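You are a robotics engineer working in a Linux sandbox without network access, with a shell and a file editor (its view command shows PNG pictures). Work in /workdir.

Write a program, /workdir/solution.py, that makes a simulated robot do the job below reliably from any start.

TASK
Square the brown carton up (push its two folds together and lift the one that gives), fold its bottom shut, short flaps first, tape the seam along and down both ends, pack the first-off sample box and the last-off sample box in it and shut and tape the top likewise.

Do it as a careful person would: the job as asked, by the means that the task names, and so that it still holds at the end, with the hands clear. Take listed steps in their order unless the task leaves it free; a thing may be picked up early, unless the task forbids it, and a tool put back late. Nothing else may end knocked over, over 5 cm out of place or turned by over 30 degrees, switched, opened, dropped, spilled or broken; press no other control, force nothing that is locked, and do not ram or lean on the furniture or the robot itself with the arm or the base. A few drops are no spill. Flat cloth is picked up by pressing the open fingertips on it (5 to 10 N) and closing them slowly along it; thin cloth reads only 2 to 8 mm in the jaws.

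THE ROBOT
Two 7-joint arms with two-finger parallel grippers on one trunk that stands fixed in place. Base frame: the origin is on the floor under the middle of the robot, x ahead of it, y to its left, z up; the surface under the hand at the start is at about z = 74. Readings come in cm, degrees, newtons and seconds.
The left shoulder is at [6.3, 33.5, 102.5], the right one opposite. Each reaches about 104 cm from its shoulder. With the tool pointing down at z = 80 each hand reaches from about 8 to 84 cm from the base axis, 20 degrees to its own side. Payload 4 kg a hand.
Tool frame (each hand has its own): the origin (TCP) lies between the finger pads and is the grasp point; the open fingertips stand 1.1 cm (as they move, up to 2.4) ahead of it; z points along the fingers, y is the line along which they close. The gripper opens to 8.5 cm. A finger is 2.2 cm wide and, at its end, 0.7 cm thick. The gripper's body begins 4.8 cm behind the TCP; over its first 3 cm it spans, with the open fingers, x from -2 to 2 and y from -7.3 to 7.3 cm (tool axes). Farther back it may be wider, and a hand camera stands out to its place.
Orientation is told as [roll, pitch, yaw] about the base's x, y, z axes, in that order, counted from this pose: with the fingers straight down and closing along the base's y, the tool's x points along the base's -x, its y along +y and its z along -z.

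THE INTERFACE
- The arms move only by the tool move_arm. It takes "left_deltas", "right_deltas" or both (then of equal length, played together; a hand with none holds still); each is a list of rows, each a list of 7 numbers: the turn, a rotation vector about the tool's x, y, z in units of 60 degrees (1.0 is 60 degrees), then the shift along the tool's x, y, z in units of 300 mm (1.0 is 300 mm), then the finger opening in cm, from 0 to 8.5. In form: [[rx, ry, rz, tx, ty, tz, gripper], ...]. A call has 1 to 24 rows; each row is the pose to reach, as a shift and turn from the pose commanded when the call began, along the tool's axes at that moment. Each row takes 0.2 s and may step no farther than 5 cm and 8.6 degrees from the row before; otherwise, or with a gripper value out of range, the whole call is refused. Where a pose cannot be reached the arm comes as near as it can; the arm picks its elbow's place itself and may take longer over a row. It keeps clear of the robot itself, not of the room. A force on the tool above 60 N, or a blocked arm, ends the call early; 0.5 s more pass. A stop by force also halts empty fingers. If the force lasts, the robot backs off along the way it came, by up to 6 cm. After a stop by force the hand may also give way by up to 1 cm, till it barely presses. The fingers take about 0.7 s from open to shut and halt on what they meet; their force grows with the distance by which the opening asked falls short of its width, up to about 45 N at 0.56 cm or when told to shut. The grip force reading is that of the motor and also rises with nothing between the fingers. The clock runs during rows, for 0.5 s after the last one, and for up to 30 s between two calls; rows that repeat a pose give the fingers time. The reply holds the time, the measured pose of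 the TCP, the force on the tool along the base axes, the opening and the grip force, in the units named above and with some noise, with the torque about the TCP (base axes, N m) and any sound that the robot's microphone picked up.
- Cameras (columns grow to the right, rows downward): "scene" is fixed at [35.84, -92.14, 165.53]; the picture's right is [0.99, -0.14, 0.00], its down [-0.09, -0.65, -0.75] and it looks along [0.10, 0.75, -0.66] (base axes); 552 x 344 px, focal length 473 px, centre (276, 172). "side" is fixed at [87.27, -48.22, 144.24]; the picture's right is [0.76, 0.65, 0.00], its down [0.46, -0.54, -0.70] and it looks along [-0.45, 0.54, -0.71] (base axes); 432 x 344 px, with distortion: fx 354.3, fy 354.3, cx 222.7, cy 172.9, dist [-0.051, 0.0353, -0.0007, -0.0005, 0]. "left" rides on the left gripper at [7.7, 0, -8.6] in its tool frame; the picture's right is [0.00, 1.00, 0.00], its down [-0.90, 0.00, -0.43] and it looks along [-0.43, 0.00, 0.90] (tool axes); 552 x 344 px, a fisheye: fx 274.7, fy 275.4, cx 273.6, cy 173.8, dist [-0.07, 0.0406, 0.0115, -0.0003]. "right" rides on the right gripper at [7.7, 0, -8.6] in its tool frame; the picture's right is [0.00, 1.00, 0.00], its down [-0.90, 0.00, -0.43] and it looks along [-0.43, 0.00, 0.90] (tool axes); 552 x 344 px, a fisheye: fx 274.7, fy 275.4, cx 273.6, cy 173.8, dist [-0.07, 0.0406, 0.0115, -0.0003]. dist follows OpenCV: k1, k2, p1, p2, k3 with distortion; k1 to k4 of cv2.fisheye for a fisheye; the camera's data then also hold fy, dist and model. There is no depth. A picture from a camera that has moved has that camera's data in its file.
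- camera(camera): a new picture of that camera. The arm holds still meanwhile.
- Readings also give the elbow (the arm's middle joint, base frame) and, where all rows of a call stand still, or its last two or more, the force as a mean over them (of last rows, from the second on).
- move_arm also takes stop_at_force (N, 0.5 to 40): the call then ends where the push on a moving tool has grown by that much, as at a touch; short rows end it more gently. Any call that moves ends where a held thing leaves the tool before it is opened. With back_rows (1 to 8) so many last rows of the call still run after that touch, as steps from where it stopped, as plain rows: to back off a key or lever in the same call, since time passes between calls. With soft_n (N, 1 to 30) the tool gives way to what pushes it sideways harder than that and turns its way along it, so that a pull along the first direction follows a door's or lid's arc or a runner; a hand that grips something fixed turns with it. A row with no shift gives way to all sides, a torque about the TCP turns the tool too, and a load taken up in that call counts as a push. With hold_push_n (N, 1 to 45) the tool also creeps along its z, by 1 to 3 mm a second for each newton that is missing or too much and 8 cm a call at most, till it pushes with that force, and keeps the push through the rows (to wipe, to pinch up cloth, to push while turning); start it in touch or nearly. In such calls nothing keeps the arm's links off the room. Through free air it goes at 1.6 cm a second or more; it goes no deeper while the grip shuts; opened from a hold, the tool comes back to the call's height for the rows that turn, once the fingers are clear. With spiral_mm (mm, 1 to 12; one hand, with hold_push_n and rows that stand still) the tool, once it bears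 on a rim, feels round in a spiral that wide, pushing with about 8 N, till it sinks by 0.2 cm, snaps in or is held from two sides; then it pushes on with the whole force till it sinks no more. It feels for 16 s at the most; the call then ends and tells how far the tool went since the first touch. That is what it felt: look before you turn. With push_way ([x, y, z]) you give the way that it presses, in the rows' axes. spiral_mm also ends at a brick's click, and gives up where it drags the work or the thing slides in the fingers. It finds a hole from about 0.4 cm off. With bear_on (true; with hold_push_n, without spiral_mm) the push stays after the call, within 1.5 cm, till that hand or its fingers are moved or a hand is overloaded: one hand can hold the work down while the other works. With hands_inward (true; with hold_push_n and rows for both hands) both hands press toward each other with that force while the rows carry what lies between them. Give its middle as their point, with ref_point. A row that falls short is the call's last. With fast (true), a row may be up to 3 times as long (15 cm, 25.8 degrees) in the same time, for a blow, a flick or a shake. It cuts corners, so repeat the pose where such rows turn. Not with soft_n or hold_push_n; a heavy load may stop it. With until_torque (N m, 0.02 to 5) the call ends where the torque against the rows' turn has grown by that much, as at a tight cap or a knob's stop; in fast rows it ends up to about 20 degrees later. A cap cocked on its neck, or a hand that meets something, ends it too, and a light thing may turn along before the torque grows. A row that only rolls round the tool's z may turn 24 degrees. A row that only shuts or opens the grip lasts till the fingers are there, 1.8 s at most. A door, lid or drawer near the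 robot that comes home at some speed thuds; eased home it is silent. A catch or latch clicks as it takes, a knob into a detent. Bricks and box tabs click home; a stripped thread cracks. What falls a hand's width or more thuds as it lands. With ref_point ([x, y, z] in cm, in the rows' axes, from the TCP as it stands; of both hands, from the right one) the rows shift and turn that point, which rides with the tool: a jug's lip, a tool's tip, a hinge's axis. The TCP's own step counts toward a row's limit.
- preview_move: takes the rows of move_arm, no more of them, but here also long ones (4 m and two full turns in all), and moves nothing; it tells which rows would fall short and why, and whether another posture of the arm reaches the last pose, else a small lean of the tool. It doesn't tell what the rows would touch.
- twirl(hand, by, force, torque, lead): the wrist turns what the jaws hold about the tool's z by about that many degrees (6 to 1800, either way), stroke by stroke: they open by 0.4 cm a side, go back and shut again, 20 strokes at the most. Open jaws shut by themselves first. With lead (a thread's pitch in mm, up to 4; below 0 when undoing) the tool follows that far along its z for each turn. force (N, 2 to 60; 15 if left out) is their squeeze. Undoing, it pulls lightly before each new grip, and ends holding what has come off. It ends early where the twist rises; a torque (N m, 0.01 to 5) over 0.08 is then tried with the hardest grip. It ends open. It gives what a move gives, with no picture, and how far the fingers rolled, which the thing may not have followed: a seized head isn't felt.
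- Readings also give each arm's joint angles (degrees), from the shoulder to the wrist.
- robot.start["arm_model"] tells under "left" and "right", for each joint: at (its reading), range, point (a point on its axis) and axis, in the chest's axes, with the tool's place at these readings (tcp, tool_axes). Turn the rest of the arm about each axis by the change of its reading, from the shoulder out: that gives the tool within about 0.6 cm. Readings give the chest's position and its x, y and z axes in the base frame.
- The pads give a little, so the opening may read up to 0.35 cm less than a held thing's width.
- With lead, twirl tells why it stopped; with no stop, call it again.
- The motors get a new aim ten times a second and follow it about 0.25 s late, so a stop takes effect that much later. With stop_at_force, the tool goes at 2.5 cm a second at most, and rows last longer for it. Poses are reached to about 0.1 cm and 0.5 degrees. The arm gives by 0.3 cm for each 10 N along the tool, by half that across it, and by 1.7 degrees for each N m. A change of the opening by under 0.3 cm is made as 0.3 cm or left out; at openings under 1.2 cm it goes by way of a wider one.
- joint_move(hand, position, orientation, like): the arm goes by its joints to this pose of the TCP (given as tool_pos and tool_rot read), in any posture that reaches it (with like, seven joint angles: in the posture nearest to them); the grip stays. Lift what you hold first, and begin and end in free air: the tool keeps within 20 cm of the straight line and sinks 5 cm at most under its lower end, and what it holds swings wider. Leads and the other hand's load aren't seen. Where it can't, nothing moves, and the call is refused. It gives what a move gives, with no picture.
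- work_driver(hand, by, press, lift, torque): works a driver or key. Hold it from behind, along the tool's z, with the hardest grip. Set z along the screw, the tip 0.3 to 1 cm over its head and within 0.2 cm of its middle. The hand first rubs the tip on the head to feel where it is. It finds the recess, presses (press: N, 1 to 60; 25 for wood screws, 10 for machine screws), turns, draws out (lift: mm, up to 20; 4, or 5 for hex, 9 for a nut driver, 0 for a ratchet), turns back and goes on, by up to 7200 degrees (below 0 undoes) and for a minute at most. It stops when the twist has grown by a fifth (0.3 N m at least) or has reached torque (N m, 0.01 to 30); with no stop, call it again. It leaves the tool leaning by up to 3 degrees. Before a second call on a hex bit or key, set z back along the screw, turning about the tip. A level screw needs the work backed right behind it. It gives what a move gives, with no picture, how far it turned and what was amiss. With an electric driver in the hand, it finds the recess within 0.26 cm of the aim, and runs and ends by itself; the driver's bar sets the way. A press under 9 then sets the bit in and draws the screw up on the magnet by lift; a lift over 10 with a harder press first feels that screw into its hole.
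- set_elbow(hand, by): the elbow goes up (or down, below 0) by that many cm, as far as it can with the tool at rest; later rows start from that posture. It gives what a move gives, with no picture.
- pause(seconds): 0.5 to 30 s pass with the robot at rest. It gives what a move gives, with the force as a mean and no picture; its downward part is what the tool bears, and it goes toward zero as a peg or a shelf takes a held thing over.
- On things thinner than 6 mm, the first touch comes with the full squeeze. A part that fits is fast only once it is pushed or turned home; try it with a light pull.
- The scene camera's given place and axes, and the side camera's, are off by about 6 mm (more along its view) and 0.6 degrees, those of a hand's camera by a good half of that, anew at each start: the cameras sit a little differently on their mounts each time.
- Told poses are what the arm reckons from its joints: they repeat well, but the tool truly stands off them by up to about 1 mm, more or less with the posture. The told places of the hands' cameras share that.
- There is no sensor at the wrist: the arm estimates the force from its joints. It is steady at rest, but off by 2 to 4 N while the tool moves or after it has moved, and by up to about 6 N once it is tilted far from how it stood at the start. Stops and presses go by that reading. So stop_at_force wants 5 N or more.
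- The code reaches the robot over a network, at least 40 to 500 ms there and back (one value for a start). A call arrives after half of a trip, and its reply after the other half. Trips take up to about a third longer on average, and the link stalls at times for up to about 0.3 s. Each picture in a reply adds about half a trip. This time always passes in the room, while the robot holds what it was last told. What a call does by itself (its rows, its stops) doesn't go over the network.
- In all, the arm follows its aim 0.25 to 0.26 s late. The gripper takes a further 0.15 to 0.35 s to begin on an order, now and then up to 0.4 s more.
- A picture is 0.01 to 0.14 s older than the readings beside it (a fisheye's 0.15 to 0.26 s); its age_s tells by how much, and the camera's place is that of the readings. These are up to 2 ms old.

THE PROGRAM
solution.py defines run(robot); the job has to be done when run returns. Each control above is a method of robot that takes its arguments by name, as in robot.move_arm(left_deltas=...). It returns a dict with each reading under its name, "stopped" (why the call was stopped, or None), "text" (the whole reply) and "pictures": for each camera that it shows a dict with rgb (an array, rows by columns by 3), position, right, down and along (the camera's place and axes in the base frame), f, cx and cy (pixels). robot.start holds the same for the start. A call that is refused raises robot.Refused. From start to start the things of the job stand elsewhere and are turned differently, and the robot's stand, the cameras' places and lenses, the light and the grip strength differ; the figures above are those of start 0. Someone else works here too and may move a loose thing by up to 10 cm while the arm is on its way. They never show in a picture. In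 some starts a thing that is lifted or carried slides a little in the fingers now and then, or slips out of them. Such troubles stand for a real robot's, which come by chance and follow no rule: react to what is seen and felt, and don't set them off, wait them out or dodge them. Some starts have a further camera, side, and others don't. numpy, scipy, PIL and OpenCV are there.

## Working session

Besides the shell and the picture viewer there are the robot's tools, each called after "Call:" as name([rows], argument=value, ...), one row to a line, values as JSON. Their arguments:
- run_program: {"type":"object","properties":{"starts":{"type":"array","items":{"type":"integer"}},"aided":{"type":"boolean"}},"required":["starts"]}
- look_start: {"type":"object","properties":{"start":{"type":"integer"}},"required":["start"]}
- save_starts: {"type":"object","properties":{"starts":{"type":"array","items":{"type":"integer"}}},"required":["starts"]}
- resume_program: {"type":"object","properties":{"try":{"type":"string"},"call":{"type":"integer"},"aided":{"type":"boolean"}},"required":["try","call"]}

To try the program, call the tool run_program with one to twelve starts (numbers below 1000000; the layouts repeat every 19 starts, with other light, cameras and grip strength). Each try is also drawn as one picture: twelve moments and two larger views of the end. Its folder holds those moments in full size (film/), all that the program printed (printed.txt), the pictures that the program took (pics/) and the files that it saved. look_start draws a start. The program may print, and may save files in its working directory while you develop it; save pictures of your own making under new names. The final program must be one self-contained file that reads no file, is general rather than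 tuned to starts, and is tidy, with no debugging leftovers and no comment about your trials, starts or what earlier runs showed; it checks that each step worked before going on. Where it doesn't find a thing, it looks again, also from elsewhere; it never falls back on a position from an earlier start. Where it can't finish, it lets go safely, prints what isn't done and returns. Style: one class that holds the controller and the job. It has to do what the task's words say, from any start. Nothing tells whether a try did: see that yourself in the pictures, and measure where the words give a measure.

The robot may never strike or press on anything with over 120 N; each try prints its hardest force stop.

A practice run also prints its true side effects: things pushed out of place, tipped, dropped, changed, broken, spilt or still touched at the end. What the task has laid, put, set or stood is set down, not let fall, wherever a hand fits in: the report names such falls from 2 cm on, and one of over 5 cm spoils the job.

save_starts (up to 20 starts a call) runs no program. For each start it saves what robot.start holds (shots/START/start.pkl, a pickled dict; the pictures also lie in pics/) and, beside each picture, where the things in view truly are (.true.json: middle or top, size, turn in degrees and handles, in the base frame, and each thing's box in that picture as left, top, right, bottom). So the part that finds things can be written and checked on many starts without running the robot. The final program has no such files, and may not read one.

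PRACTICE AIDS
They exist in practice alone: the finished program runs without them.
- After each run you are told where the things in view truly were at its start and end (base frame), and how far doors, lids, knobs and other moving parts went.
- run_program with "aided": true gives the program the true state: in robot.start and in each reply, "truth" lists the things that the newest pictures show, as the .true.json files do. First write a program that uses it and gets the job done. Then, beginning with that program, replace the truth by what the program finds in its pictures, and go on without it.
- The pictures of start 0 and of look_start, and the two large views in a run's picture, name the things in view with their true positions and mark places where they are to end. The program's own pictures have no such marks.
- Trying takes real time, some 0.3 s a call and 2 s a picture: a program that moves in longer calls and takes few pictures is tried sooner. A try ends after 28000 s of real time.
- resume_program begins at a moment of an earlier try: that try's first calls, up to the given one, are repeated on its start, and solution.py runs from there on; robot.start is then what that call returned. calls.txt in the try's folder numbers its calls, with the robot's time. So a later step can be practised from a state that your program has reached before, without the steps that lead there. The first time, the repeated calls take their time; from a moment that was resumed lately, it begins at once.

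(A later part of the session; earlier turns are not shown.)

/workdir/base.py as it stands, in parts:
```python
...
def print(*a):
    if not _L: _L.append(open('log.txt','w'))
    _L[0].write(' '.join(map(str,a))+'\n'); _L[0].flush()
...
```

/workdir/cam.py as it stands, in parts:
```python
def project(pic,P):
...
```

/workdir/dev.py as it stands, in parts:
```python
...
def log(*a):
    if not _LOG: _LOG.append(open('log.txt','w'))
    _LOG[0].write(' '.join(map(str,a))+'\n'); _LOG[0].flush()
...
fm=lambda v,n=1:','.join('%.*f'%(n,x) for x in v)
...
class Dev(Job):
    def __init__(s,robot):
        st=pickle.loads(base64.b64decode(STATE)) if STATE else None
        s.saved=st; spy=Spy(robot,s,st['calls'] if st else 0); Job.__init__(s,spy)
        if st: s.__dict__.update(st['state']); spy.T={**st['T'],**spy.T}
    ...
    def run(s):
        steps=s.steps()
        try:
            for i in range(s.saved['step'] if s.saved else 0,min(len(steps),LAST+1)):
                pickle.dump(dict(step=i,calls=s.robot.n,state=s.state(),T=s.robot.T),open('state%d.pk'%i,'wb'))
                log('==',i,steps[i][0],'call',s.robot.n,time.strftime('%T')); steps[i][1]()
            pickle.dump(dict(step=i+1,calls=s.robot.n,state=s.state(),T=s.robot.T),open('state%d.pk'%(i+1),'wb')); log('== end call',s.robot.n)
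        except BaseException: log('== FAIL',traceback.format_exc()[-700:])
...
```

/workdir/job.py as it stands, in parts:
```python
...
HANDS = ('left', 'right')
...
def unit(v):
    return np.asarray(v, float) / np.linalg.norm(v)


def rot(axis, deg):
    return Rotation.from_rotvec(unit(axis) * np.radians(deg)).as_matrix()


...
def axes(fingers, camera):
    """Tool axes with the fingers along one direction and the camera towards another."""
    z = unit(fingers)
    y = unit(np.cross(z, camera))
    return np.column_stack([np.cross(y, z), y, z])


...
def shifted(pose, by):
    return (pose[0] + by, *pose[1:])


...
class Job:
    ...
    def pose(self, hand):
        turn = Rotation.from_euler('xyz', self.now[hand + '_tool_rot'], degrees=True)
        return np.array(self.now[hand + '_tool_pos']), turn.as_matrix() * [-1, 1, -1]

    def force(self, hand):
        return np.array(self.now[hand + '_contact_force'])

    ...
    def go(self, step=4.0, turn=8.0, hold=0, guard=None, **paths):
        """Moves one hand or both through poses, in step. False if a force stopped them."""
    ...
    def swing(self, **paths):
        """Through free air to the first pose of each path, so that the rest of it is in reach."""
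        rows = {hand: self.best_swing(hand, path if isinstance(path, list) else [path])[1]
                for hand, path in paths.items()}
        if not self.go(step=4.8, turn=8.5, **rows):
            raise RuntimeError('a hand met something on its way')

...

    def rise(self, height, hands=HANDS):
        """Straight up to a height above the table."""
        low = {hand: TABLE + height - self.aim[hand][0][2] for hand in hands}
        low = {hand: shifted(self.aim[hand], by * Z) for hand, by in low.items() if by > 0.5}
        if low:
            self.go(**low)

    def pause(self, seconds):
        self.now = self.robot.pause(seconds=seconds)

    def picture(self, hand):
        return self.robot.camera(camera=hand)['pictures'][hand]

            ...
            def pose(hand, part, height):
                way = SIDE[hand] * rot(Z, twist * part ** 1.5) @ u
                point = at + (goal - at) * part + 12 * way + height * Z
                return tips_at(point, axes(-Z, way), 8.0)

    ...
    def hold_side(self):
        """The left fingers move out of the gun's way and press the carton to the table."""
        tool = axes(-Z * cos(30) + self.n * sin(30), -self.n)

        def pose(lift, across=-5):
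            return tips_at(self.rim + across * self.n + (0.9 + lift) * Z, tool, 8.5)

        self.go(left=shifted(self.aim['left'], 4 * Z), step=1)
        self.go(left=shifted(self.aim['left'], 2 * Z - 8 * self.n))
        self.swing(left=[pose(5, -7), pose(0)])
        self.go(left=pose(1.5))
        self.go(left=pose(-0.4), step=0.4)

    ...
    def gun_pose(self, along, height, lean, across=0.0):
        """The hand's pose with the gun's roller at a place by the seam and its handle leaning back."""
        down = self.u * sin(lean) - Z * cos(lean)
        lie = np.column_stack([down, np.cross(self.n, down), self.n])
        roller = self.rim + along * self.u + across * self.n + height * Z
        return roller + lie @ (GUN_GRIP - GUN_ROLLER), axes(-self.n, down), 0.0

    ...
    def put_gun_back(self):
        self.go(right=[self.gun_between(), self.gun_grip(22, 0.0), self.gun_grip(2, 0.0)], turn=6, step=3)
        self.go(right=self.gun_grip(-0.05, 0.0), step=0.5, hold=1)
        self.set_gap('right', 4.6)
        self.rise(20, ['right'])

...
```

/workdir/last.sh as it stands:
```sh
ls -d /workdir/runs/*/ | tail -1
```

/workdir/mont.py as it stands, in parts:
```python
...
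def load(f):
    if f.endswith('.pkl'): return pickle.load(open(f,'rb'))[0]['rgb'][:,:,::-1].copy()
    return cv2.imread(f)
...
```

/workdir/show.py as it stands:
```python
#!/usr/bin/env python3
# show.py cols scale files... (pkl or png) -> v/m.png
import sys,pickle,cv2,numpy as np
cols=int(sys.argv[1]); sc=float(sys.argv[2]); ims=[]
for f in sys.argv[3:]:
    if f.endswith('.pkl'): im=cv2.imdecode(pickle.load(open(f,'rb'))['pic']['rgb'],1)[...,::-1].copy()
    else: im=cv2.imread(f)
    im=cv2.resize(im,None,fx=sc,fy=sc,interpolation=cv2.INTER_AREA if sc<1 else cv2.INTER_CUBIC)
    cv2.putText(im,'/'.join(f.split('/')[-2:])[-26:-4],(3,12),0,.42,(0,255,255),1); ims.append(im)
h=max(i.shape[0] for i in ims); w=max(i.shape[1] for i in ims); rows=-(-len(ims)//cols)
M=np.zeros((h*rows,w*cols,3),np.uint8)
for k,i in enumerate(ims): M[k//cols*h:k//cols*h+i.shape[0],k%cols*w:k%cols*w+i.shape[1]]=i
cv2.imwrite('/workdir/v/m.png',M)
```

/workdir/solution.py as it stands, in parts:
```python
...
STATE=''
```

View /workdir/v/m.png

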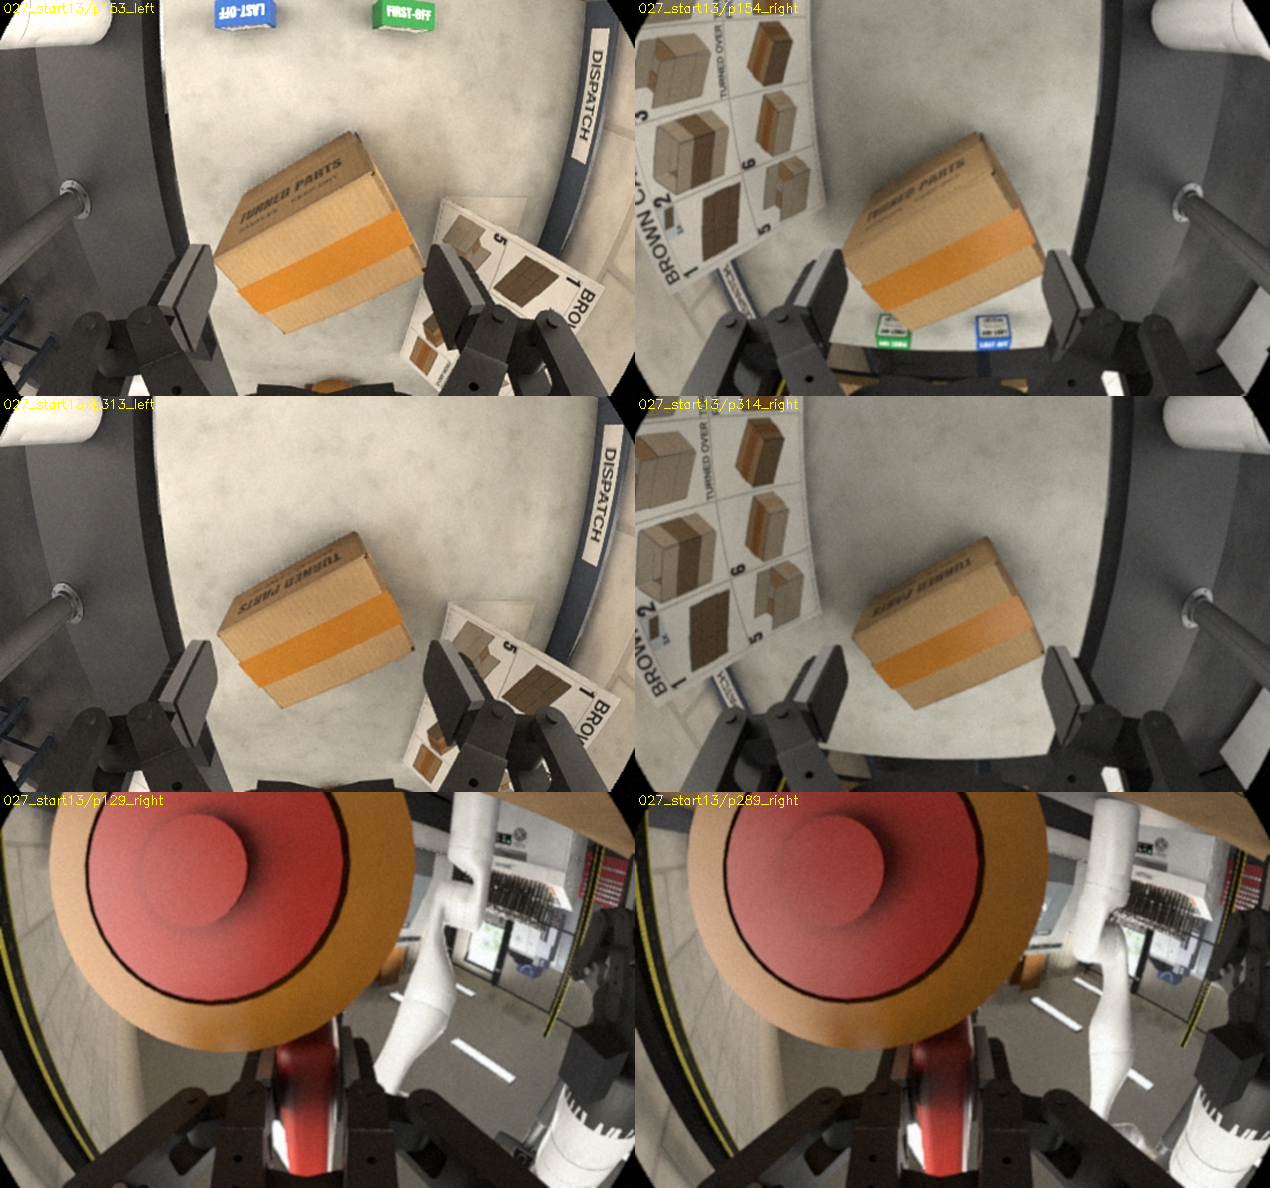

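```bash
cd /workdir && python3 - <<'E'
import cv2,numpy as np
r='runs/027_start13/film/'
ims=[cv2.imread(r+f) for f in ('08_334s.png','09_471s.png','11_701s.png')]
print(ims[0].shape)
h,w=ims[0].shape[:2]
cv2.imwrite('v/m.png',np.hstack([cv2.resize(i[int(h*.12):int(h*.68),int(w*.22):int(w*.52)],None,fx=420/(w*.3),fy=420/(w*.3),interpolation=cv2.INTER_CUBIC) for i in ims]))
E
ls runs/027_start13; grep -E '^(289|290|291|301) ' runs/027_start13/calls.txt | cut -c1-300
```

```text
(400, 640, 3)
calls.txt
film
film.png
log.txt
p003_left.pkl
p004_right.pkl
p007_left.pkl
p008_right.pkl
p011_left.pkl
p024_left.pkl
p038_left.pkl
p039_right.pkl
p048_left.pkl
p049_right.pkl
p065_left.pkl
p066_right.pkl
p077_left.pkl
p078_right.pkl
p086_left.pkl
p087_right.pkl
p102_left.pkl
p103_right.pkl
p112_left.pkl
p113_right.pkl
p120_right.pkl
p126_right.pkl
p129_right.pkl
p153_left.pkl
p154_right.pkl
p163_left.pkl
p164_right.pkl
p175_left.pkl
p176_right.pkl
p187_left.pkl
p188_right.pkl
p192_left.pkl
p205_left.pkl
p206_right.pkl
p210_left.pkl
p219_left.pkl
p222_left.pkl
p235_left.pkl
p236_right.pkl
p244_left.pkl
p245_right.pkl
p261_left.pkl
p262_right.pkl
p272_left.pkl
p273_right.pkl
p280_right.pkl
p286_right.pkl
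p289_right.pkl
p313_left.pkl
p314_right.pkl
pics
printed.txt
solution.py
state0.pk
state1.pk
state10.pk
state11.pk
state12.pk
state13.pk
state14.pk
state2.pk
state3.pk
state4.pk
state5.pk
state6.pk
state7.pk
state8.pk
state9.pk
289 634.6 s camera
290 637.3 s move_arm
291 642.6 s move_arm
301 675.6 s move_arm
```

View /workdir/v/m.png

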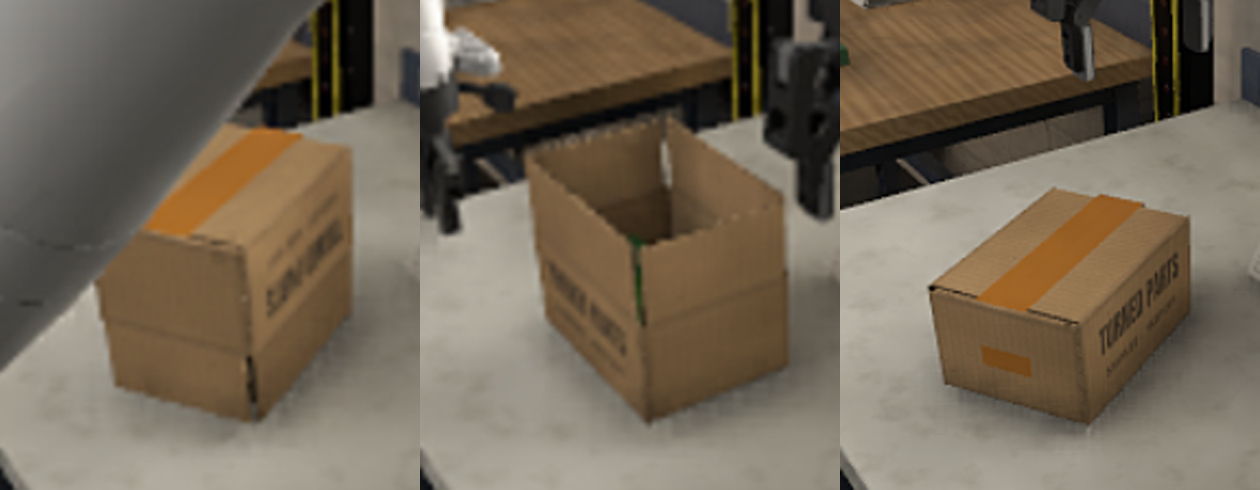

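```bash
cd /workdir
cat > mk.py <<'E'
#!/usr/bin/env python3
# mk.py last [rundir step|pNNN ...] [+aid] [+x]  -> solution.py (dev build); several (rundir, moment) pairs allowed
import sys,base64,pickle,glob,time
a=[x for x in sys.argv[1:] if x[0]!='+']; ex=[x[1:]+'.py' for x in sys.argv[1:] if x[0]=='+']
st={}
for run,m in zip(a[1::2],a[2::2]):
    d=glob.glob('/workdir/runs/%s*'%run)[0]
    if m[0]=='p':
        p=pickle.load(open(glob.glob(f'{d}/{m}_*.pkl')[0],'rb')); S=dict(step=None,calls=int(m[1:]),state=p['state'],T=p['truth'],t=p['now']['t'])
    else:
        S=pickle.load(open(f'{d}/state{m}.pk','rb'))
    if 't' not in S: S['t']=[float(l.split()[1]) for l in open(d+'/calls.txt') if l.split()[0]==str(S['calls'])][0]
    st[S['t']]=base64.b64encode(pickle.dumps(S)).decode(); print('resume',d[9:],'call',S['calls'])
src=''.join(open('/workdir/'+f).read() for f in ['job.py','dev.py']+ex)+f'\nLAST={a[0]}\nSTATE={st!r}\n'
compile(src,'s','exec'); open('/workdir/solution.py','w').write(src); print(time.strftime('%T'))
E
python3 - <<'E'
d=open('/workdir/dev.py').read()
d=d.replace("st=pickle.loads(base64.b64decode(STATE)) if STATE else None","st=pickle.loads(base64.b64decode(STATE[min(STATE,key=lambda t:abs(t-robot.start['t']))])) if STATE and robot.start['t']>1 else None")
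d=d.replace("        try:\n            for i in range","        try:\n            if s.saved and s.saved['step'] is None: return EXP(s)\n            for i in range")
d=d.replace("T=s.robot.T),open('state%d.pk'%i","T=s.robot.T,t=s.now['t']),open('state%d.pk'%i").replace("T=s.robot.T),open('state%d.pk'%(i+1)","T=s.robot.T,t=s.now['t']),open('state%d.pk'%(i+1)")
open('/workdir/dev.py','w').write(d)
s=open('/workdir/job.py').read()
s=s.replace('''    def rise(self, height, hands=HANDS):''','''    def press(self, hand, way, force, most):
        """On along a direction, by no more than a length, till the push has grown to a force."""
        free, gone = self.force(hand), 0.0
        for _ in range(10):
            missing = force - (free - self.force(hand)) @ way
            step = min(0.045 * missing, most - gone)
            if missing < 0.2 * force or step < 0.05:
                break
            self.go(**{hand: shifted(self.aim[hand], step * way)}, step=0.3, hold=1)
            gone += step
        return missing < 0.5 * force

    def rise(self, height, hands=HANDS):''')
s=s.replace('''        self.go(left=pose(1.5))
        self.go(left=pose(-0.4), step=0.4)''','''        self.go(left=[pose(1.5), pose(0.3)], step=1.2, hold=1)
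        self.press('left', -Z, 14, 2.0)''')
open('/workdir/job.py','w').write(s)
E
cat > x.py <<'E'

def look_at(s,hand,eye,at):
    d=unit(at-eye); side=unit(np.cross(Z,d)); z=rot(side,-25.5)@d
    tool=axes(z,-np.cross(side,z)*1 if False else np.cross(side,z))
    # camera looks along -0.43x+0.9z
    best=None
    for sg in (1,-1):
        z=rot(side,sg*25.5)@d; x=(0.9*z-d)/0.43; tool=axes(z,x)
        if sg==1: best=tool
    return eye-best@np.array([7.7,0,-8.6]),best,8.5
def walls(s):
    s.rise(28)
    m=s.middle
    s.swing(left=look_at(s,'left',m+24*rot(Z,65)@X+24*Z,m),right=look_at(s,'right',m+24*rot(Z,250)@X+24*Z,m)); s.pause(.5)
    for h in HANDS: s.picture(h)
def EXP(s):
    def stroke(*poses, step=0.6, turn=4):
        s.go(right=[s.gun_pose(*pose) for pose in poses], step=step, turn=turn)
        T=s.robot.cur; txt=''
        if 'red tape gun' in T:
            t=T['red tape gun']; p,R=s.pose('right'); txt=fm(R.T@(t['centre']-p))+' '+fm(R.T@(t['handles'][0]-p))
        F=s.force('right'); log('  ##',poses[-1],'Fu %.1f Fz %.1f'%(F@s.u,F[2]),'M %.2f'%(np.array(s.now['right_moment'])@s.n),'g',s.now['right_finger_gap'],txt,s.heard[7:]); s.heard=''
    z0=-4
    stroke((-12.2,z0,-5),step=.5); stroke((-11.5,z0,-5),step=.3);stroke((-11.1,z0,-5),step=.3); stroke((-10.8,z0,-5),step=.3)
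    stroke((-10.8,-2,-5),step=.5); stroke((-10.8, 0, -5),step=.5); stroke( (-10.6, 0.7, -5), (-10, 1.05, -5), (-9, 1.05, -5), (-5, 1.05, -2),step=0.5)
    s.hold_side()
    stroke((2, 1.05, 8), (9, 1.05, 8))
    for p in [(10.2,1,5),(10.8,.5,0),(11,0,-8),(10.9,-.6,-18),(10.8,-.9,-35),(10.6,-1.2,-54),(10.6,-2.8,-54),(10.6,-4.5,-54),(10.7,-4.5,-48),(10.8,-4.5,-44),(10.9,-4.5,-40)]: stroke(p)
    stroke((14, -4.5, -35), (16, 3, -20), step=2)
    s.go(left=shifted(s.aim['left'], 8 * Z - 4 * s.n))
    stroke((14, 4, -5, 12), step=3, turn=6)
    s.put_gun_back(); walls(s)
E
./mk.py 13 027_start13 p129 027_start13 p289 +aid +x
```

```text
Traceback (most recent call last):
  File "/workdir/./mk.py", line 9, in <module>
    p=pickle.load(open(glob.glob(f'{d}/{m}_*.pkl')[0],'rb')); S=dict(step=None,calls=int(m[1:]),state=p['state'],T=p['truth'],t=p['now']['t'])
                                                                                                                                ~~~~~~~~^^^^^
KeyError: 't'
```

Call:
resume_program(try="runs/027_start13", call=129, aided=true)

```text
start 13: the program ran to its end; ended at 393 s after 68 calls; force stops 6, the hardest at 87 N; side effects: sample carton back top is still touched; picture: runs/028_start13/film.png
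truly, at the start (base frame, cm): brown carton middle [34.2, -24.1, 74.2], turned -18.0 degrees; first-off sample box middle [47.2, 10.7, 77.4], turned -61.0 degrees; brown carton inside top [32.8, -28.3, 81.3], turned -18.0 degrees; last-off sample box middle [52.3, -4.2, 77.4], turned 137.0 degrees; brown carton back bottom flap middle [44.9, -36.5, 75.1], turned to 0.0 degrees (shut 90.0, open 0.0); brown carton right bottom flap middle [47.9, -37.0, 74.4], turned to -0.0 degrees (shut 90.0, open 0.0); red tape gun middle [43.8, -57.2, 76.9], turned -5.0 degrees; brown carton back wall middle [47.5, -28.3, 75.1], turned to 178.0 degrees (shut 90.0, open 0.0); brown carton front bottom flap middle [31.6, -32.3, 74.2], turned to 0.0 degrees (shut 90.0, open 0.0); brown carton left top flap middle [33.8, -15.3, 74.8], turned to 0.0 degrees (shut 90.0, open 0.0); brown carton front top flap middle [36.8, -15.8, 74.2], turned to 0.0 degrees (shut 90.0, open 0.0); brown carton left bottom flap middle [28.8, -31.0, 74.8], turned to 0.0 degrees (shut 90.0, open 0.0); brown carton back top flap middle [50.1, -20.0, 75.1], turned to 0.0 degrees (shut 90.0, open 0.0); brown carton right top flap middle [52.9, -21.3, 74.4], turned to -0.0 degrees (shut 90.0, open 0.0); brown carton left wall middle [31.3, -23.2, 74.8], turned to 2.0 degrees (shut 90.0, open 0.0); leaflet middle [73.1, -20.2, 87.3], turned -90.0 degrees
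truly, at the end (base frame, cm): brown carton middle [32.3, 27.3, 86.1], turned 142.0 degrees; first-off sample box middle [54.0, 28.0, 77.4], turned 0.0 degrees; brown carton inside top [27.8, 21.7, 90.6], turned 142.0 degrees; last-off sample box middle [33.6, 31.3, 77.4], turned 146.0 degrees; brown carton left bottom flap middle [33.0, 17.6, 91.0], turned to 86.8 degrees (shut 90.0, open 0.0); brown carton left wall middle [35.8, 15.4, 86.1], turned to 89.9 degrees (shut 90.0, open 0.0); brown carton back bottom flap middle [25.1, 18.2, 93.4], turned to 50.8 degrees (shut 90.0, open 0.0); brown carton back wall middle [23.4, 16.0, 86.1], turned to 90.1 degrees (shut 90.0, open 0.0); brown carton front bottom flap middle [30.6, 25.1, 93.4], turned to 51.2 degrees (shut 90.0, open 0.0); brown carton left top flap middle [35.7, 15.4, 77.9], turned to 1.2 degrees (shut 90.0, open 0.0); brown carton back top flap middle [23.1, 15.7, 77.5], turned to -6.4 degrees (shut 90.0, open 0.0); brown carton right bottom flap middle [22.6, 25.8, 91.0], turned to 86.8 degrees (shut 90.0, open 0.0); red tape gun middle [74.6, 6.0, 76.7], turned -163.0 degrees; brown carton front top flap middle [32.0, 26.9, 77.5], turned to 7.6 degrees (shut 90.0, open 0.0); brown carton right top flap middle [19.9, 27.9, 77.9], turned to 1.4 degrees (shut 90.0, open 0.0); leaflet middle [75.7, -22.4, 87.3], turned -97.0 degrees
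truly, parts that move: brown carton back bottom flap turns from 90 (shut) to 0 (open) degrees: 0 at the start, 0 to 90.3 on the way, 50.8 at the end; brown carton right bottom flap turns from 90 (shut) to 0 (open) degrees: -0 at the start, -0 to 111.9 on the way, 86.8 at the end; brown carton back wall turns from 90 (shut) to 0 (open) degrees: 178 at the start, 45.8 to 178 on the way, 90.1 at the end; brown carton front bottom flap turns from 90 (shut) to 0 (open) degrees: 0 at the start, -0.3 to 90.4 on the way, 51.2 at the end; brown carton left top flap turns from 90 (shut) to 0 (open) degrees: 0 at the start, -1.1 to 1.4 on the way, 1.2 at the end; brown carton front top flap turns from 90 (shut) to 0 (open) degrees: 0 at the start, 0 to 20.5 on the way, 7.6 at the end; brown carton left bottom flap turns from 90 (shut) to 0 (open) degrees: 0 at the start, 0 to 112.4 on the way, 86.8 at the end; brown carton back top flap turns from 90 (shut) to 0 (open) degrees: 0 at the start, -20.3 to 2.2 on the way, -6.4 at the end
```

```bash
cd /workdir && python3 - <<'E'
import pickle
p=pickle.load(open('runs/027_start13/p129_right.pkl','rb')); print(p['now'].keys(), p['pic'].keys())
E
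head -4 runs/028_start13/log.txt | cut -c1-200; sed -i "s/,T=p\['truth'\],t=p\['now'\]\['t'\])/,T=p['truth'])/" mk.py; sed -i "s/abs(t-robot.start\['t'\])/abs(t-robot.start.get('t',0))/; s/if STATE and robot.start\['t'\]>1 else None/if STATE else None/" dev.py; ./mk.py 13 027_start13 p129 +aid +x
```

```text
dict_keys(['stopped', 'text', 'taken']) dict_keys(['position', 'right', 'down', 'along', 'f', 'cx', 'cy', 'fy', 'dist', 'model', 'age_s', 'rgb'])
== 0 find the things call 0 15:34:56
1 _survey:753 t290 |l 40.1,14.1,108.5 F2,-1,-0 g8.53 |r 43.5,-21.7,108.0 F1,-0,-2 g8.53 |C 36.1,8.2,86.1 y-167 t90 W90 B87,87,52,52 T1,0,1,-0 || l -21,30,-82,86,29,90,121 r -36,27,-60,82,3,86,105
   >> 1 _survey:753 heard: thud
2 _survey:753 t292 |l 40.1,14.1,108.5 F1,-0,-1 g8.53 |r 40.0,-30.1,108.9 F-0,1,-0 g8.53 |C 36.1,8.2,86.1 y-167 t90 W90 B87,87,52,52 T1,0,1,-0 || l -21,30,-82,86,29,90,121 r -57,18,-81,93,18,84,154
resume runs/027_start13 call 129
15:37:12
```

Call:
resume_program(try="runs/027_start13", call=129, aided=true)

```text
start 13: the program ran to its end; ended at 364 s after 39 calls; force stops 0; side effects: none; picture: runs/029_start13/film.png
truly, at the start (base frame, cm): brown carton middle [34.2, -24.1, 74.2], turned -18.0 degrees; first-off sample box middle [47.2, 10.7, 77.4], turned -61.0 degrees; brown carton inside top [32.8, -28.3, 81.3], turned -18.0 degrees; last-off sample box middle [52.3, -4.2, 77.4], turned 137.0 degrees; brown carton back bottom flap middle [44.9, -36.5, 75.1], turned to 0.0 degrees (shut 90.0, open 0.0); brown carton right bottom flap middle [47.9, -37.0, 74.4], turned to -0.0 degrees (shut 90.0, open 0.0); red tape gun middle [43.8, -57.2, 76.9], turned -5.0 degrees; brown carton back wall middle [47.5, -28.3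, 75.1], turned to 178.0 degrees (shut 90.0, open 0.0); brown carton front bottom flap middle [31.6, -32.3, 74.2], turned to 0.0 degrees (shut 90.0, open 0.0); brown carton left top flap middle [33.8, -15.3, 74.8], turned to 0.0 degrees (shut 90.0, open 0.0); brown carton front top flap middle [36.8, -15.8, 74.2], turned to 0.0 degrees (shut 90.0, open 0.0); brown carton left bottom flap middle [28.8, -31.0, 74.8], turned to 0.0 degrees (shut 90.0, open 0.0); brown carton back top flap middle [50.1, -20.0, 75.1], turned to 0.0 degrees (shut 90.0, open 0.0); brown carton right top flap middle [52.9, -21.3, 74.4], turned to -0.0 degrees (shut 90.0, open 0.0); brown carton left wall middle [31.3, -23.2, 74.8], turned to 2.0 degrees (shut 90.0, open 0.0); leaflet middle [73.1, -20.2, 87.3], turned -90.0 degrees
truly, at the end (base frame, cm): brown carton middle [39.4, 6.0, 86.1], turned -149.0 degrees; first-off sample box middle [54.0, 28.0, 77.4], turned 0.0 degrees; brown carton inside top [43.1, -0.1, 90.6], turned -149.0 degrees; last-off sample box middle [34.0, 27.9, 77.4], turned 180.0 degrees; brown carton left bottom flap middle [48.7, 3.3, 90.8], turned to 90.0 degrees (shut 90.0, open 0.0); brown carton right bottom flap middle [37.4, -3.6, 90.8], turned to 90.0 degrees (shut 90.0, open 0.0); brown carton back bottom flap middle [44.9, -3.3, 91.2], turned to 90.3 degrees (shut 90.0, open 0.0); brown carton front bottom flap middle [41.2, 2.9, 91.2], turned to 90.3 degrees (shut 90.0, open 0.0); brown carton left wall middle [51.8, 5.1, 86.1], turned to 89.6 degrees (shut 90.0, open 0.0); brown carton right wall middle [34.4, -5.5, 86.1], turned to 89.6 degrees (shut 90.0, open 0.0); brown carton back wall middle [46.8, -6.3, 86.1], turned to 90.4 degrees (shut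 90.0, open 0.0); brown carton left top flap middle [51.8, 5.1, 77.9], turned to 0.0 degrees (shut 90.0, open 0.0); brown carton right top flap middle [34.4, -5.5, 77.9], turned to -0.0 degrees (shut 90.0, open 0.0); brown carton back top flap middle [46.7, -6.2, 77.5], turned to 1.4 degrees (shut 90.0, open 0.0); brown carton front top flap middle [39.4, 6.0, 77.5], turned to 0.5 degrees (shut 90.0, open 0.0); leaflet middle [73.1, -20.2, 87.3], turned -90.0 degrees
truly, parts that move: brown carton back bottom flap turns from 90 (shut) to 0 (open) degrees: 0 at the start, 0 to 90.3 on the way, 90.3 at the end; brown carton right bottom flap turns from 90 (shut) to 0 (open) degrees: -0 at the start, -0 to 90 on the way, 90 at the end; brown carton back wall turns from 90 (shut) to 0 (open) degrees: 178 at the start, 90.4 to 178 on the way, 90.4 at the end; brown carton front bottom flap turns from 90 (shut) to 0 (open) degrees: 0 at the start, 0 to 90.3 on the way, 90.3 at the end; brown carton left top flap turns from 90 (shut) to 0 (open) degrees: 0 at the start, 0 to 0 on the way, 0 at the end; brown carton front top flap turns from 90 (shut) to 0 (open) degrees: 0 at the start, -0.2 to 0.8 on the way, 0.5 at the end; brown carton left bottom flap turns from 90 (shut) to 0 (open) degrees: 0 at the start, 0 to 90 on the way, 90 at the end; brown carton back top flap turns from 90 (shut) to 0 (open) degrees: 0 at the start, 0 to 2.3 on the way, 1.4 at the end
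```

```bash
cd /workdir && d=$(./last.sh); grep -E '##|press|FAIL' -A0 $d/log.txt | cut -c1-120; ./show.py 2 1.15 $d/*.pkl
```

```text
  ## (-12.2, -4, -5) Fu -0.9 Fz -6.9 M 0.00 g 2.21 4.1,-1.7,0.8 -5.2,-0.0,0.8 
--
  ## (-11.5, -4, -5) Fu -2.4 Fz -6.4 M 0.05 g 2.21 4.2,-1.8,0.9 -5.2,-0.0,0.8 
--
  ## (-11.1, -4, -5) Fu -4.4 Fz -6.7 M 0.58 g 2.21 4.1,-1.8,0.8 -5.2,-0.0,0.8 
--
  ## (-10.8, -4, -5) Fu -5.0 Fz -6.6 M 0.78 g 2.21 4.1,-1.8,0.8 -5.2,-0.0,0.7 rip
--
  ## (-10.8, -2, -5) Fu -3.4 Fz -8.4 M 0.76 g 2.21 4.1,-1.8,0.9 -5.2,0.0,0.8 
--
  ## (-10.8, 0, -5) Fu -3.0 Fz -5.9 M 0.71 g 2.21 4.2,-1.8,0.9 -5.2,-0.0,0.8 rip
--
  ## (-5, 1.05, -2) Fu -1.5 Fz 0.9 M -0.00 g 2.21 4.1,-1.8,0.8 -5.2,0.0,0.8 rip, rip
--
141 press:258 t305 |l 40.2,4.8,92.9 F2,-1,2 g8.53 |C 39.5,5.8,86.1 y-149 t90 W90 B90,90,90,90 T0,-0,1,2 || l -24,36,-78,
142 press:258 t306 |l 40.2,4.8,92.8 F2,1,14 g8.55 |C 39.6,5.8,86.1 y-149 t90 W90 B90,90,90,90 T0,-0,0,2 || l -24,36,-77,
--
  ## (9, 1.05, 8) Fu -2.8 Fz -0.1 M -0.05 g 2.21 4.1,-1.7,0.9 -5.2,-0.0,0.8 rip, rip, rip
--
  ## (10.2, 1, 5) Fu 0.6 Fz -5.1 M -0.43 g 2.21 4.1,-1.7,0.8 -5.2,0.0,0.8 
--
  ## (10.8, 0.5, 0) Fu -0.9 Fz -5.0 M 0.06 g 2.21 4.2,-1.7,0.8 -5.2,-0.1,0.8 
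--
  ## (11, 0, -8) Fu 1.6 Fz -5.4 M -0.52 g 2.21 4.1,-1.7,0.8 -5.2,-0.1,0.8 
--
  ## (10.9, -0.6, -18) Fu 1.0 Fz -6.0 M -0.40 g 2.21 4.2,-1.7,0.8 -5.2,-0.0,0.8 
--
  ## (10.8, -0.9, -35) Fu 0.9 Fz -5.4 M -0.46 g 2.24 4.2,-1.7,0.8 -5.2,-0.1,0.8 
--
  ## (10.6, -1.2, -54) Fu 2.8 Fz -5.9 M -0.73 g 2.29 4.2,-1.5,0.8 -5.1,-0.2,0.8 rip
--
  ## (10.6, -2.8, -54) Fu 2.6 Fz -4.1 M -0.58 g 2.29 4.2,-1.5,0.9 -5.2,-0.2,0.8 
--
  ## (10.6, -4.5, -54) Fu 3.9 Fz -4.8 M -0.65 g 2.29 4.3,-1.6,0.8 -5.2,-0.2,0.8 rip
--
  ## (10.7, -4.5, -48) Fu 3.1 Fz -7.5 M -0.61 g 2.29 4.2,-1.6,0.8 -5.2,-0.1,0.8 
--
  ## (10.8, -4.5, -44) Fu 2.7 Fz -7.7 M -0.61 g 2.24 4.2,-1.7,0.8 -5.2,-0.1,0.8 snap
--
  ## (10.9, -4.5, -40) Fu 3.4 Fz -7.5 M -0.44 g 2.24 4.2,-1.6,0.8 -5.2,-0.1,0.8 
--
  ## (16, 3, -20) Fu -0.4 Fz -7.1 M -0.00 g 2.21 4.2,-1.7,0.8 -5.2,-0.0,0.8 
--
  ## (14, 4, -5, 12) Fu -0.1 Fz -7.4 M -0.02 g 2.21 4.2,-1.7,0.8 -5.2,-0.0,0.8 
```

View /workdir/v/m.png

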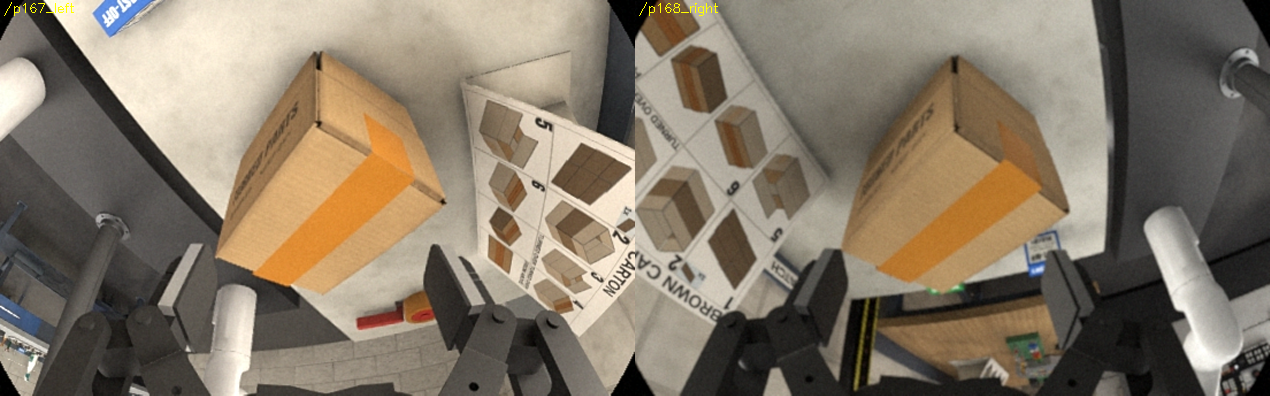

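```bash
cd /workdir; ./mk.py 13 027_start13 p289 +aid +x
```

```text
resume runs/027_start13 call 289
15:40:17
```

Call:
resume_program(try="runs/027_start13", call=289, aided=true)

```text
start 13: the program ran to its end; ended at 713 s after 39 calls; force stops 0; side effects: none; picture: runs/030_start13/film.png
truly, at the start (base frame, cm): brown carton middle [34.2, -24.1, 74.2], turned -18.0 degrees; first-off sample box middle [47.2, 10.7, 77.4], turned -61.0 degrees; brown carton inside top [32.8, -28.3, 81.3], turned -18.0 degrees; last-off sample box middle [52.3, -4.2, 77.4], turned 137.0 degrees; brown carton back bottom flap middle [44.9, -36.5, 75.1], turned to 0.0 degrees (shut 90.0, open 0.0); brown carton right bottom flap middle [47.9, -37.0, 74.4], turned to -0.0 degrees (shut 90.0, open 0.0); red tape gun middle [43.8, -57.2, 76.9], turned -5.0 degrees; brown carton back wall middle [47.5, -28.3, 75.1], turned to 178.0 degrees (shut 90.0, open 0.0); brown carton front bottom flap middle [31.6, -32.3, 74.2], turned to 0.0 degrees (shut 90.0, open 0.0); brown carton left top flap middle [33.8, -15.3, 74.8], turned to 0.0 degrees (shut 90.0, open 0.0); brown carton front top flap middle [36.8, -15.8, 74.2], turned to 0.0 degrees (shut 90.0, open 0.0); brown carton left bottom flap middle [28.8, -31.0, 74.8], turned to 0.0 degrees (shut 90.0, open 0.0); brown carton back top flap middle [50.1, -20.0, 75.1], turned to 0.0 degrees (shut 90.0, open 0.0); brown carton right top flap middle [52.9, -21.3, 74.4], turned to -0.0 degrees (shut 90.0, open 0.0); brown carton left wall middle [31.3, -23.2, 74.8], turned to 2.0 degrees (shut 90.0, open 0.0); leaflet middle [73.1, -20.2, 87.3], turned -90.0 degrees
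truly, at the end (base frame, cm): brown carton middle [46.6, -6.2, 79.2], turned -150.0 degrees; first-off sample box middle [46.6, 2.1, 78.1], turned -149.0 degrees; brown carton left top flap middle [48.7, 3.3, 83.9], turned to 90.0 degrees (shut 90.0, open 0.0); brown carton right top flap middle [37.2, -3.3, 83.9], turned to 90.0 degrees (shut 90.0, open 0.0); brown carton front top flap middle [44.8, -3.1, 84.3], turned to 90.3 degrees (shut 90.0, open 0.0); brown carton back top flap middle [41.1, 3.1, 84.3], turned to 90.3 degrees (shut 90.0, open 0.0); brown carton left wall middle [51.8, 5.1, 79.2], turned to 89.6 degrees (shut 90.0, open 0.0); brown carton right wall middle [34.1, -5.1, 79.2], turned to 89.6 degrees (shut 90.0, open 0.0); brown carton back wall middle [39.3, 6.2, 79.2], turned to 90.4 degrees (shut 90.0, open 0.0); brown carton left bottom flap middle [48.7, 3.3, 74.5], turned to 89.7 degrees (shut 90.0, open 0.0); brown carton right bottom flap middle [37.2, -3.3, 74.5], turned to 89.7 degrees (shut 90.0, open 0.0); brown carton front bottom flap middle [44.8, -3.1, 74.2], turned to 90.0 degrees (shut 90.0, open 0.0); brown carton back bottom flap middle [41.1, 3.1, 74.2], turned to 90.0 degrees (shut 90.0, open 0.0); leaflet middle [73.1, -20.2, 87.3], turned -90.0 degrees
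truly, parts that move: brown carton back bottom flap turns from 90 (shut) to 0 (open) degrees: 0 at the start, 0 to 90.3 on the way, 90 at the end; brown carton right bottom flap turns from 90 (shut) to 0 (open) degrees: -0 at the start, -0 to 90 on the way, 89.7 at the end; brown carton back wall turns from 90 (shut) to 0 (open) degrees: 178 at the start, 90.4 to 178 on the way, 90.4 at the end; brown carton front bottom flap turns from 90 (shut) to 0 (open) degrees: 0 at the start, 0 to 90.3 on the way, 90 at the end; brown carton left top flap turns from 90 (shut) to 0 (open) degrees: 0 at the start, 0 to 104.8 on the way, 90 at the end; brown carton front top flap turns from 90 (shut) to 0 (open) degrees: 0 at the start, 0 to 90.3 on the way, 90.3 at the end; brown carton left bottom flap turns from 90 (shut) to 0 (open) degrees: 0 at the start, 0 to 90 on the way, 89.7 at the end; brown carton back top flap turns from 90 (shut) to 0 (open) degrees: 0 at the start, 0 to 90.3 on the way, 90.3 at the end
```

```bash
cd /workdir; d=$(./last.sh); grep -E '##|press|FAIL' $d/log.txt | cut -c1-120; ./show.py 2 1.15 $d/*.pkl
```

```text
  ## (-12.2, -4, -5) Fu -0.3 Fz -6.3 M 0.01 g 2.21 4.1,-1.7,1.0 -5.2,0.0,1.0 rip, rip, ripheard: ripheard: rip, rip, rip
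  ## (-11.5, -4, -5) Fu -1.4 Fz -6.6 M -0.06 g 2.21 4.1,-1.8,1.0 -5.3,-0.0,0.9 
  ## (-11.1, -4, -5) Fu -4.0 Fz -6.0 M 0.57 g 2.21 4.2,-1.8,1.0 -5.2,0.0,1.0 
  ## (-10.8, -4, -5) Fu -5.9 Fz -6.5 M 0.82 g 2.21 4.1,-1.8,1.0 -5.3,0.0,1.0 rip
  ## (-10.8, -2, -5) Fu -5.0 Fz -7.1 M 0.71 g 2.21 4.1,-1.8,1.1 -5.2,0.1,1.0 rip
  ## (-10.8, 0, -5) Fu -2.8 Fz -5.4 M 0.64 g 2.21 4.1,-1.8,1.0 -5.2,0.0,1.0 rip
  ## (-5, 1.05, -2) Fu -1.9 Fz 1.0 M -0.05 g 2.21 4.1,-1.8,1.0 -5.3,0.1,1.0 rip, rip
302 press:258 t661 |l 40.1,4.9,85.9 F3,-3,3 g8.53 |C 46.6,-6.2,79.2 y-150 t90 W90 B90,90,90,90 T90,90,90,90 || l -110,-3
303 press:258 t662 |l 40.1,4.9,85.9 F-0,-1,15 g8.55 |C 46.6,-6.2,79.2 y-150 t90 W90 B90,90,90,90 T90,90,90,90 || l -110,
  ## (9, 1.05, 8) Fu -1.9 Fz 0.8 M -0.17 g 2.21 4.1,-1.8,1.0 -5.2,-0.0,1.0 rip, rip, rip, rip
  ## (10.2, 1, 5) Fu 1.2 Fz -5.1 M -0.27 g 2.21 4.1,-1.7,1.0 -5.3,-0.0,1.0 
  ## (10.8, 0.5, 0) Fu 1.1 Fz -5.2 M -0.07 g 2.21 4.1,-1.7,0.9 -5.2,-0.0,1.0 
  ## (11, 0, -8) Fu 1.1 Fz -4.8 M -0.31 g 2.21 4.2,-1.7,1.0 -5.2,-0.1,1.0 
  ## (10.9, -0.6, -18) Fu 1.3 Fz -6.1 M -0.77 g 2.24 4.1,-1.7,1.0 -5.2,-0.1,1.0 
  ## (10.8, -0.9, -35) Fu 1.0 Fz -6.9 M -0.40 g 2.24 4.2,-1.7,1.0 -5.2,-0.1,1.1 
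  ## (10.6, -1.2, -54) Fu 3.0 Fz -5.5 M -0.61 g 2.29 4.3,-1.6,1.0 -5.2,-0.3,1.0 rip
  ## (10.6, -2.8, -54) Fu 2.6 Fz -5.7 M -0.62 g 2.29 4.2,-1.5,1.0 -5.2,-0.2,1.1 
  ## (10.6, -4.5, -54) Fu 4.0 Fz -4.1 M -0.68 g 2.29 4.2,-1.5,0.9 -5.2,-0.2,1.0 snap, rip
  ## (10.7, -4.5, -48) Fu 1.6 Fz -7.0 M -0.52 g 2.29 4.2,-1.6,0.9 -5.2,-0.2,1.0 
  ## (10.8, -4.5, -44) Fu 2.4 Fz -6.5 M -0.59 g 2.24 4.2,-1.6,1.0 -5.2,-0.2,1.0 snap
  ## (10.9, -4.5, -40) Fu 3.4 Fz -6.8 M -0.65 g 2.24 4.3,-1.6,1.0 -5.2,-0.1,1.0 
  ## (16, 3, -20) Fu -0.0 Fz -7.7 M 0.03 g 2.21 4.2,-1.7,1.0 -5.2,-0.1,1.0 
  ## (14, 4, -5, 12) Fu -0.5 Fz -7.5 M -0.07 g 2.21 4.1,-1.7,1.0 -5.1,0.0,1.0 
```

View /workdir/v/m.png

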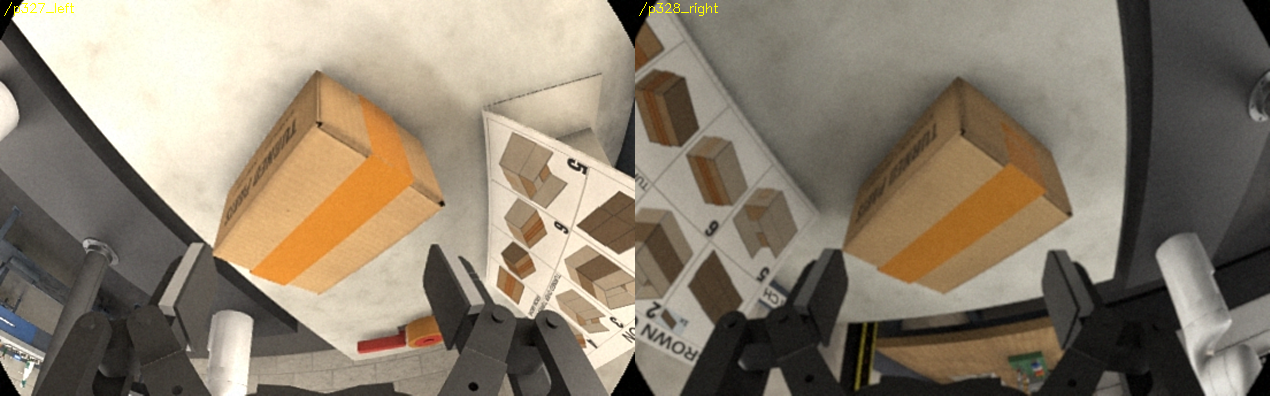

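```bash
cd /workdir && cat cam.py; python3 - <<'E'
import pickle,cv2,numpy as np,glob
from cam import *
out=[]
for f in sorted(glob.glob('runs/029_start13/p*.pkl')+glob.glob('runs/030_start13/p*.pkl')):
    d=pickle.load(open(f,'rb')); p=d['pic']; im=cv2.imdecode(p['rgb'],1)[...,::-1]; st=d['state']; u=st['u']; n=np.cross([0,0,1],u)
    rim=st['at']+np.array([0,0,{'inverted':17.15,'upright':10.3}[st['stance']]]); sg=-1 if d['hand']=='left' else 1
    a,z=np.meshgrid(np.arange(-8,8,.05),np.arange(1.5,-11.5,-.05))
    P=rim+sg*10.2*u+a[...,None]*n+z[...,None]*np.array([0,0,1.])
    uv=project(p,P.reshape(-1,3)).reshape(*a.shape,2).astype(np.float32)
    r=cv2.remap(np.ascontiguousarray(im),uv[...,0],uv[...,1],cv2.INTER_CUBIC)
    for k in range(0,11): cv2.line(r,(0,30+20*k),(14 if k%5 else 40,30+20*k),(255,0,0),1)
    out.append(r)
top=np.hstack(out)
d=pickle.load(open('runs/030_start13/p328_right.pkl','rb')); 
L=cv2.imread('start0/pics/000_side.png')
cv2.imwrite('v/m.png',top)
E
```

```text
def project(pic,P):
    d=np.asarray(P,float)-pic['position']
    x,y,z=d@pic['right'],d@pic['down'],d@pic['along']
    k=pic.get('dist'); fy=pic.get('fy',pic['f'])
    if pic.get('model')=='fisheye':
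        r=np.maximum(np.hypot(x,y),1e-9); t=np.arctan2(r,z); t2=t*t
        s=t*(1+t2*(k[0]+t2*(k[1]+t2*(k[2]+t2*k[3]))))/r; a,b=x*s,y*s
    else:
        z=np.maximum(z,1e-3); a,b=x/z,y/z
        if k is not None:
            r2=np.minimum(a*a+b*b,2); s=1+r2*(k[0]+r2*(k[1]+r2*k[4]))
            a,b=a*s+2*k[2]*a*b+k[3]*(r2+2*a*a),b*s+k[2]*(r2+2*b*b)+2*k[3]*a*b
    return np.stack([pic['cx']+pic['f']*a,pic['cy']+fy*b],-1)
def rays(pic,px):
    px=np.asarray(px,float).reshape(-1,1,2)
    K=np.array([[pic['f'],0,pic['cx']],[0,pic.get('fy',pic['f']),pic['cy']],[0,0,1]])
    if pic.get('model')=='fisheye': n=cv2.fisheye.undistortPoints(px,K,np.array(pic['dist']))
    else: n=cv2.undistortPoints(px,K,np.array(pic.get('dist',np.zeros(5))))
    n=n.reshape(-1,2); d=n[:,:1]*pic['right']+n[:,1:]*pic['down']+pic['along']
    return d/np.linalg.norm(d,axis=1,keepdims=True)
def ortho(pic,o,a,b,ra,rb,res=.05):
    A,Bb=np.meshgrid(np.arange(*ra,res),np.arange(rb[1],rb[0],-res))
    px=project(pic,o+A[...,None]*a+Bb[...,None]*b).astype(np.float32)
    return cv2.remap(pic['rgb'],px[...,0],px[...,1],cv2.INTER_CUBIC)
def grid(im,ra,rb,res=.05,st=2):
    im=im.copy()
    for x in range(int(np.ceil(ra[0]/st))*st,int(ra[1]),st):
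        c=int((x-ra[0])/res); cv2.putText(im,str(x),(c-6,10),0,.35,(0,0,255),1)
        for y in range(int(np.ceil(rb[0]/st))*st,int(rb[1]),st):
            r=int((rb[1]-y)/res); cv2.drawMarker(im,(c,r),(0,255,255),0,4); cv2.putText(im,str(y),(0,r+4),0,.35,(0,0,255),1)
    return imTraceback (most recent call last):
  File "<stdin>", line 9, in <module>
  File "/workdir/cam.py", line 2, in project
    d=np.asarray(P,float)-pic['position']
      ^^
NameError: name 'np' is not defined
```

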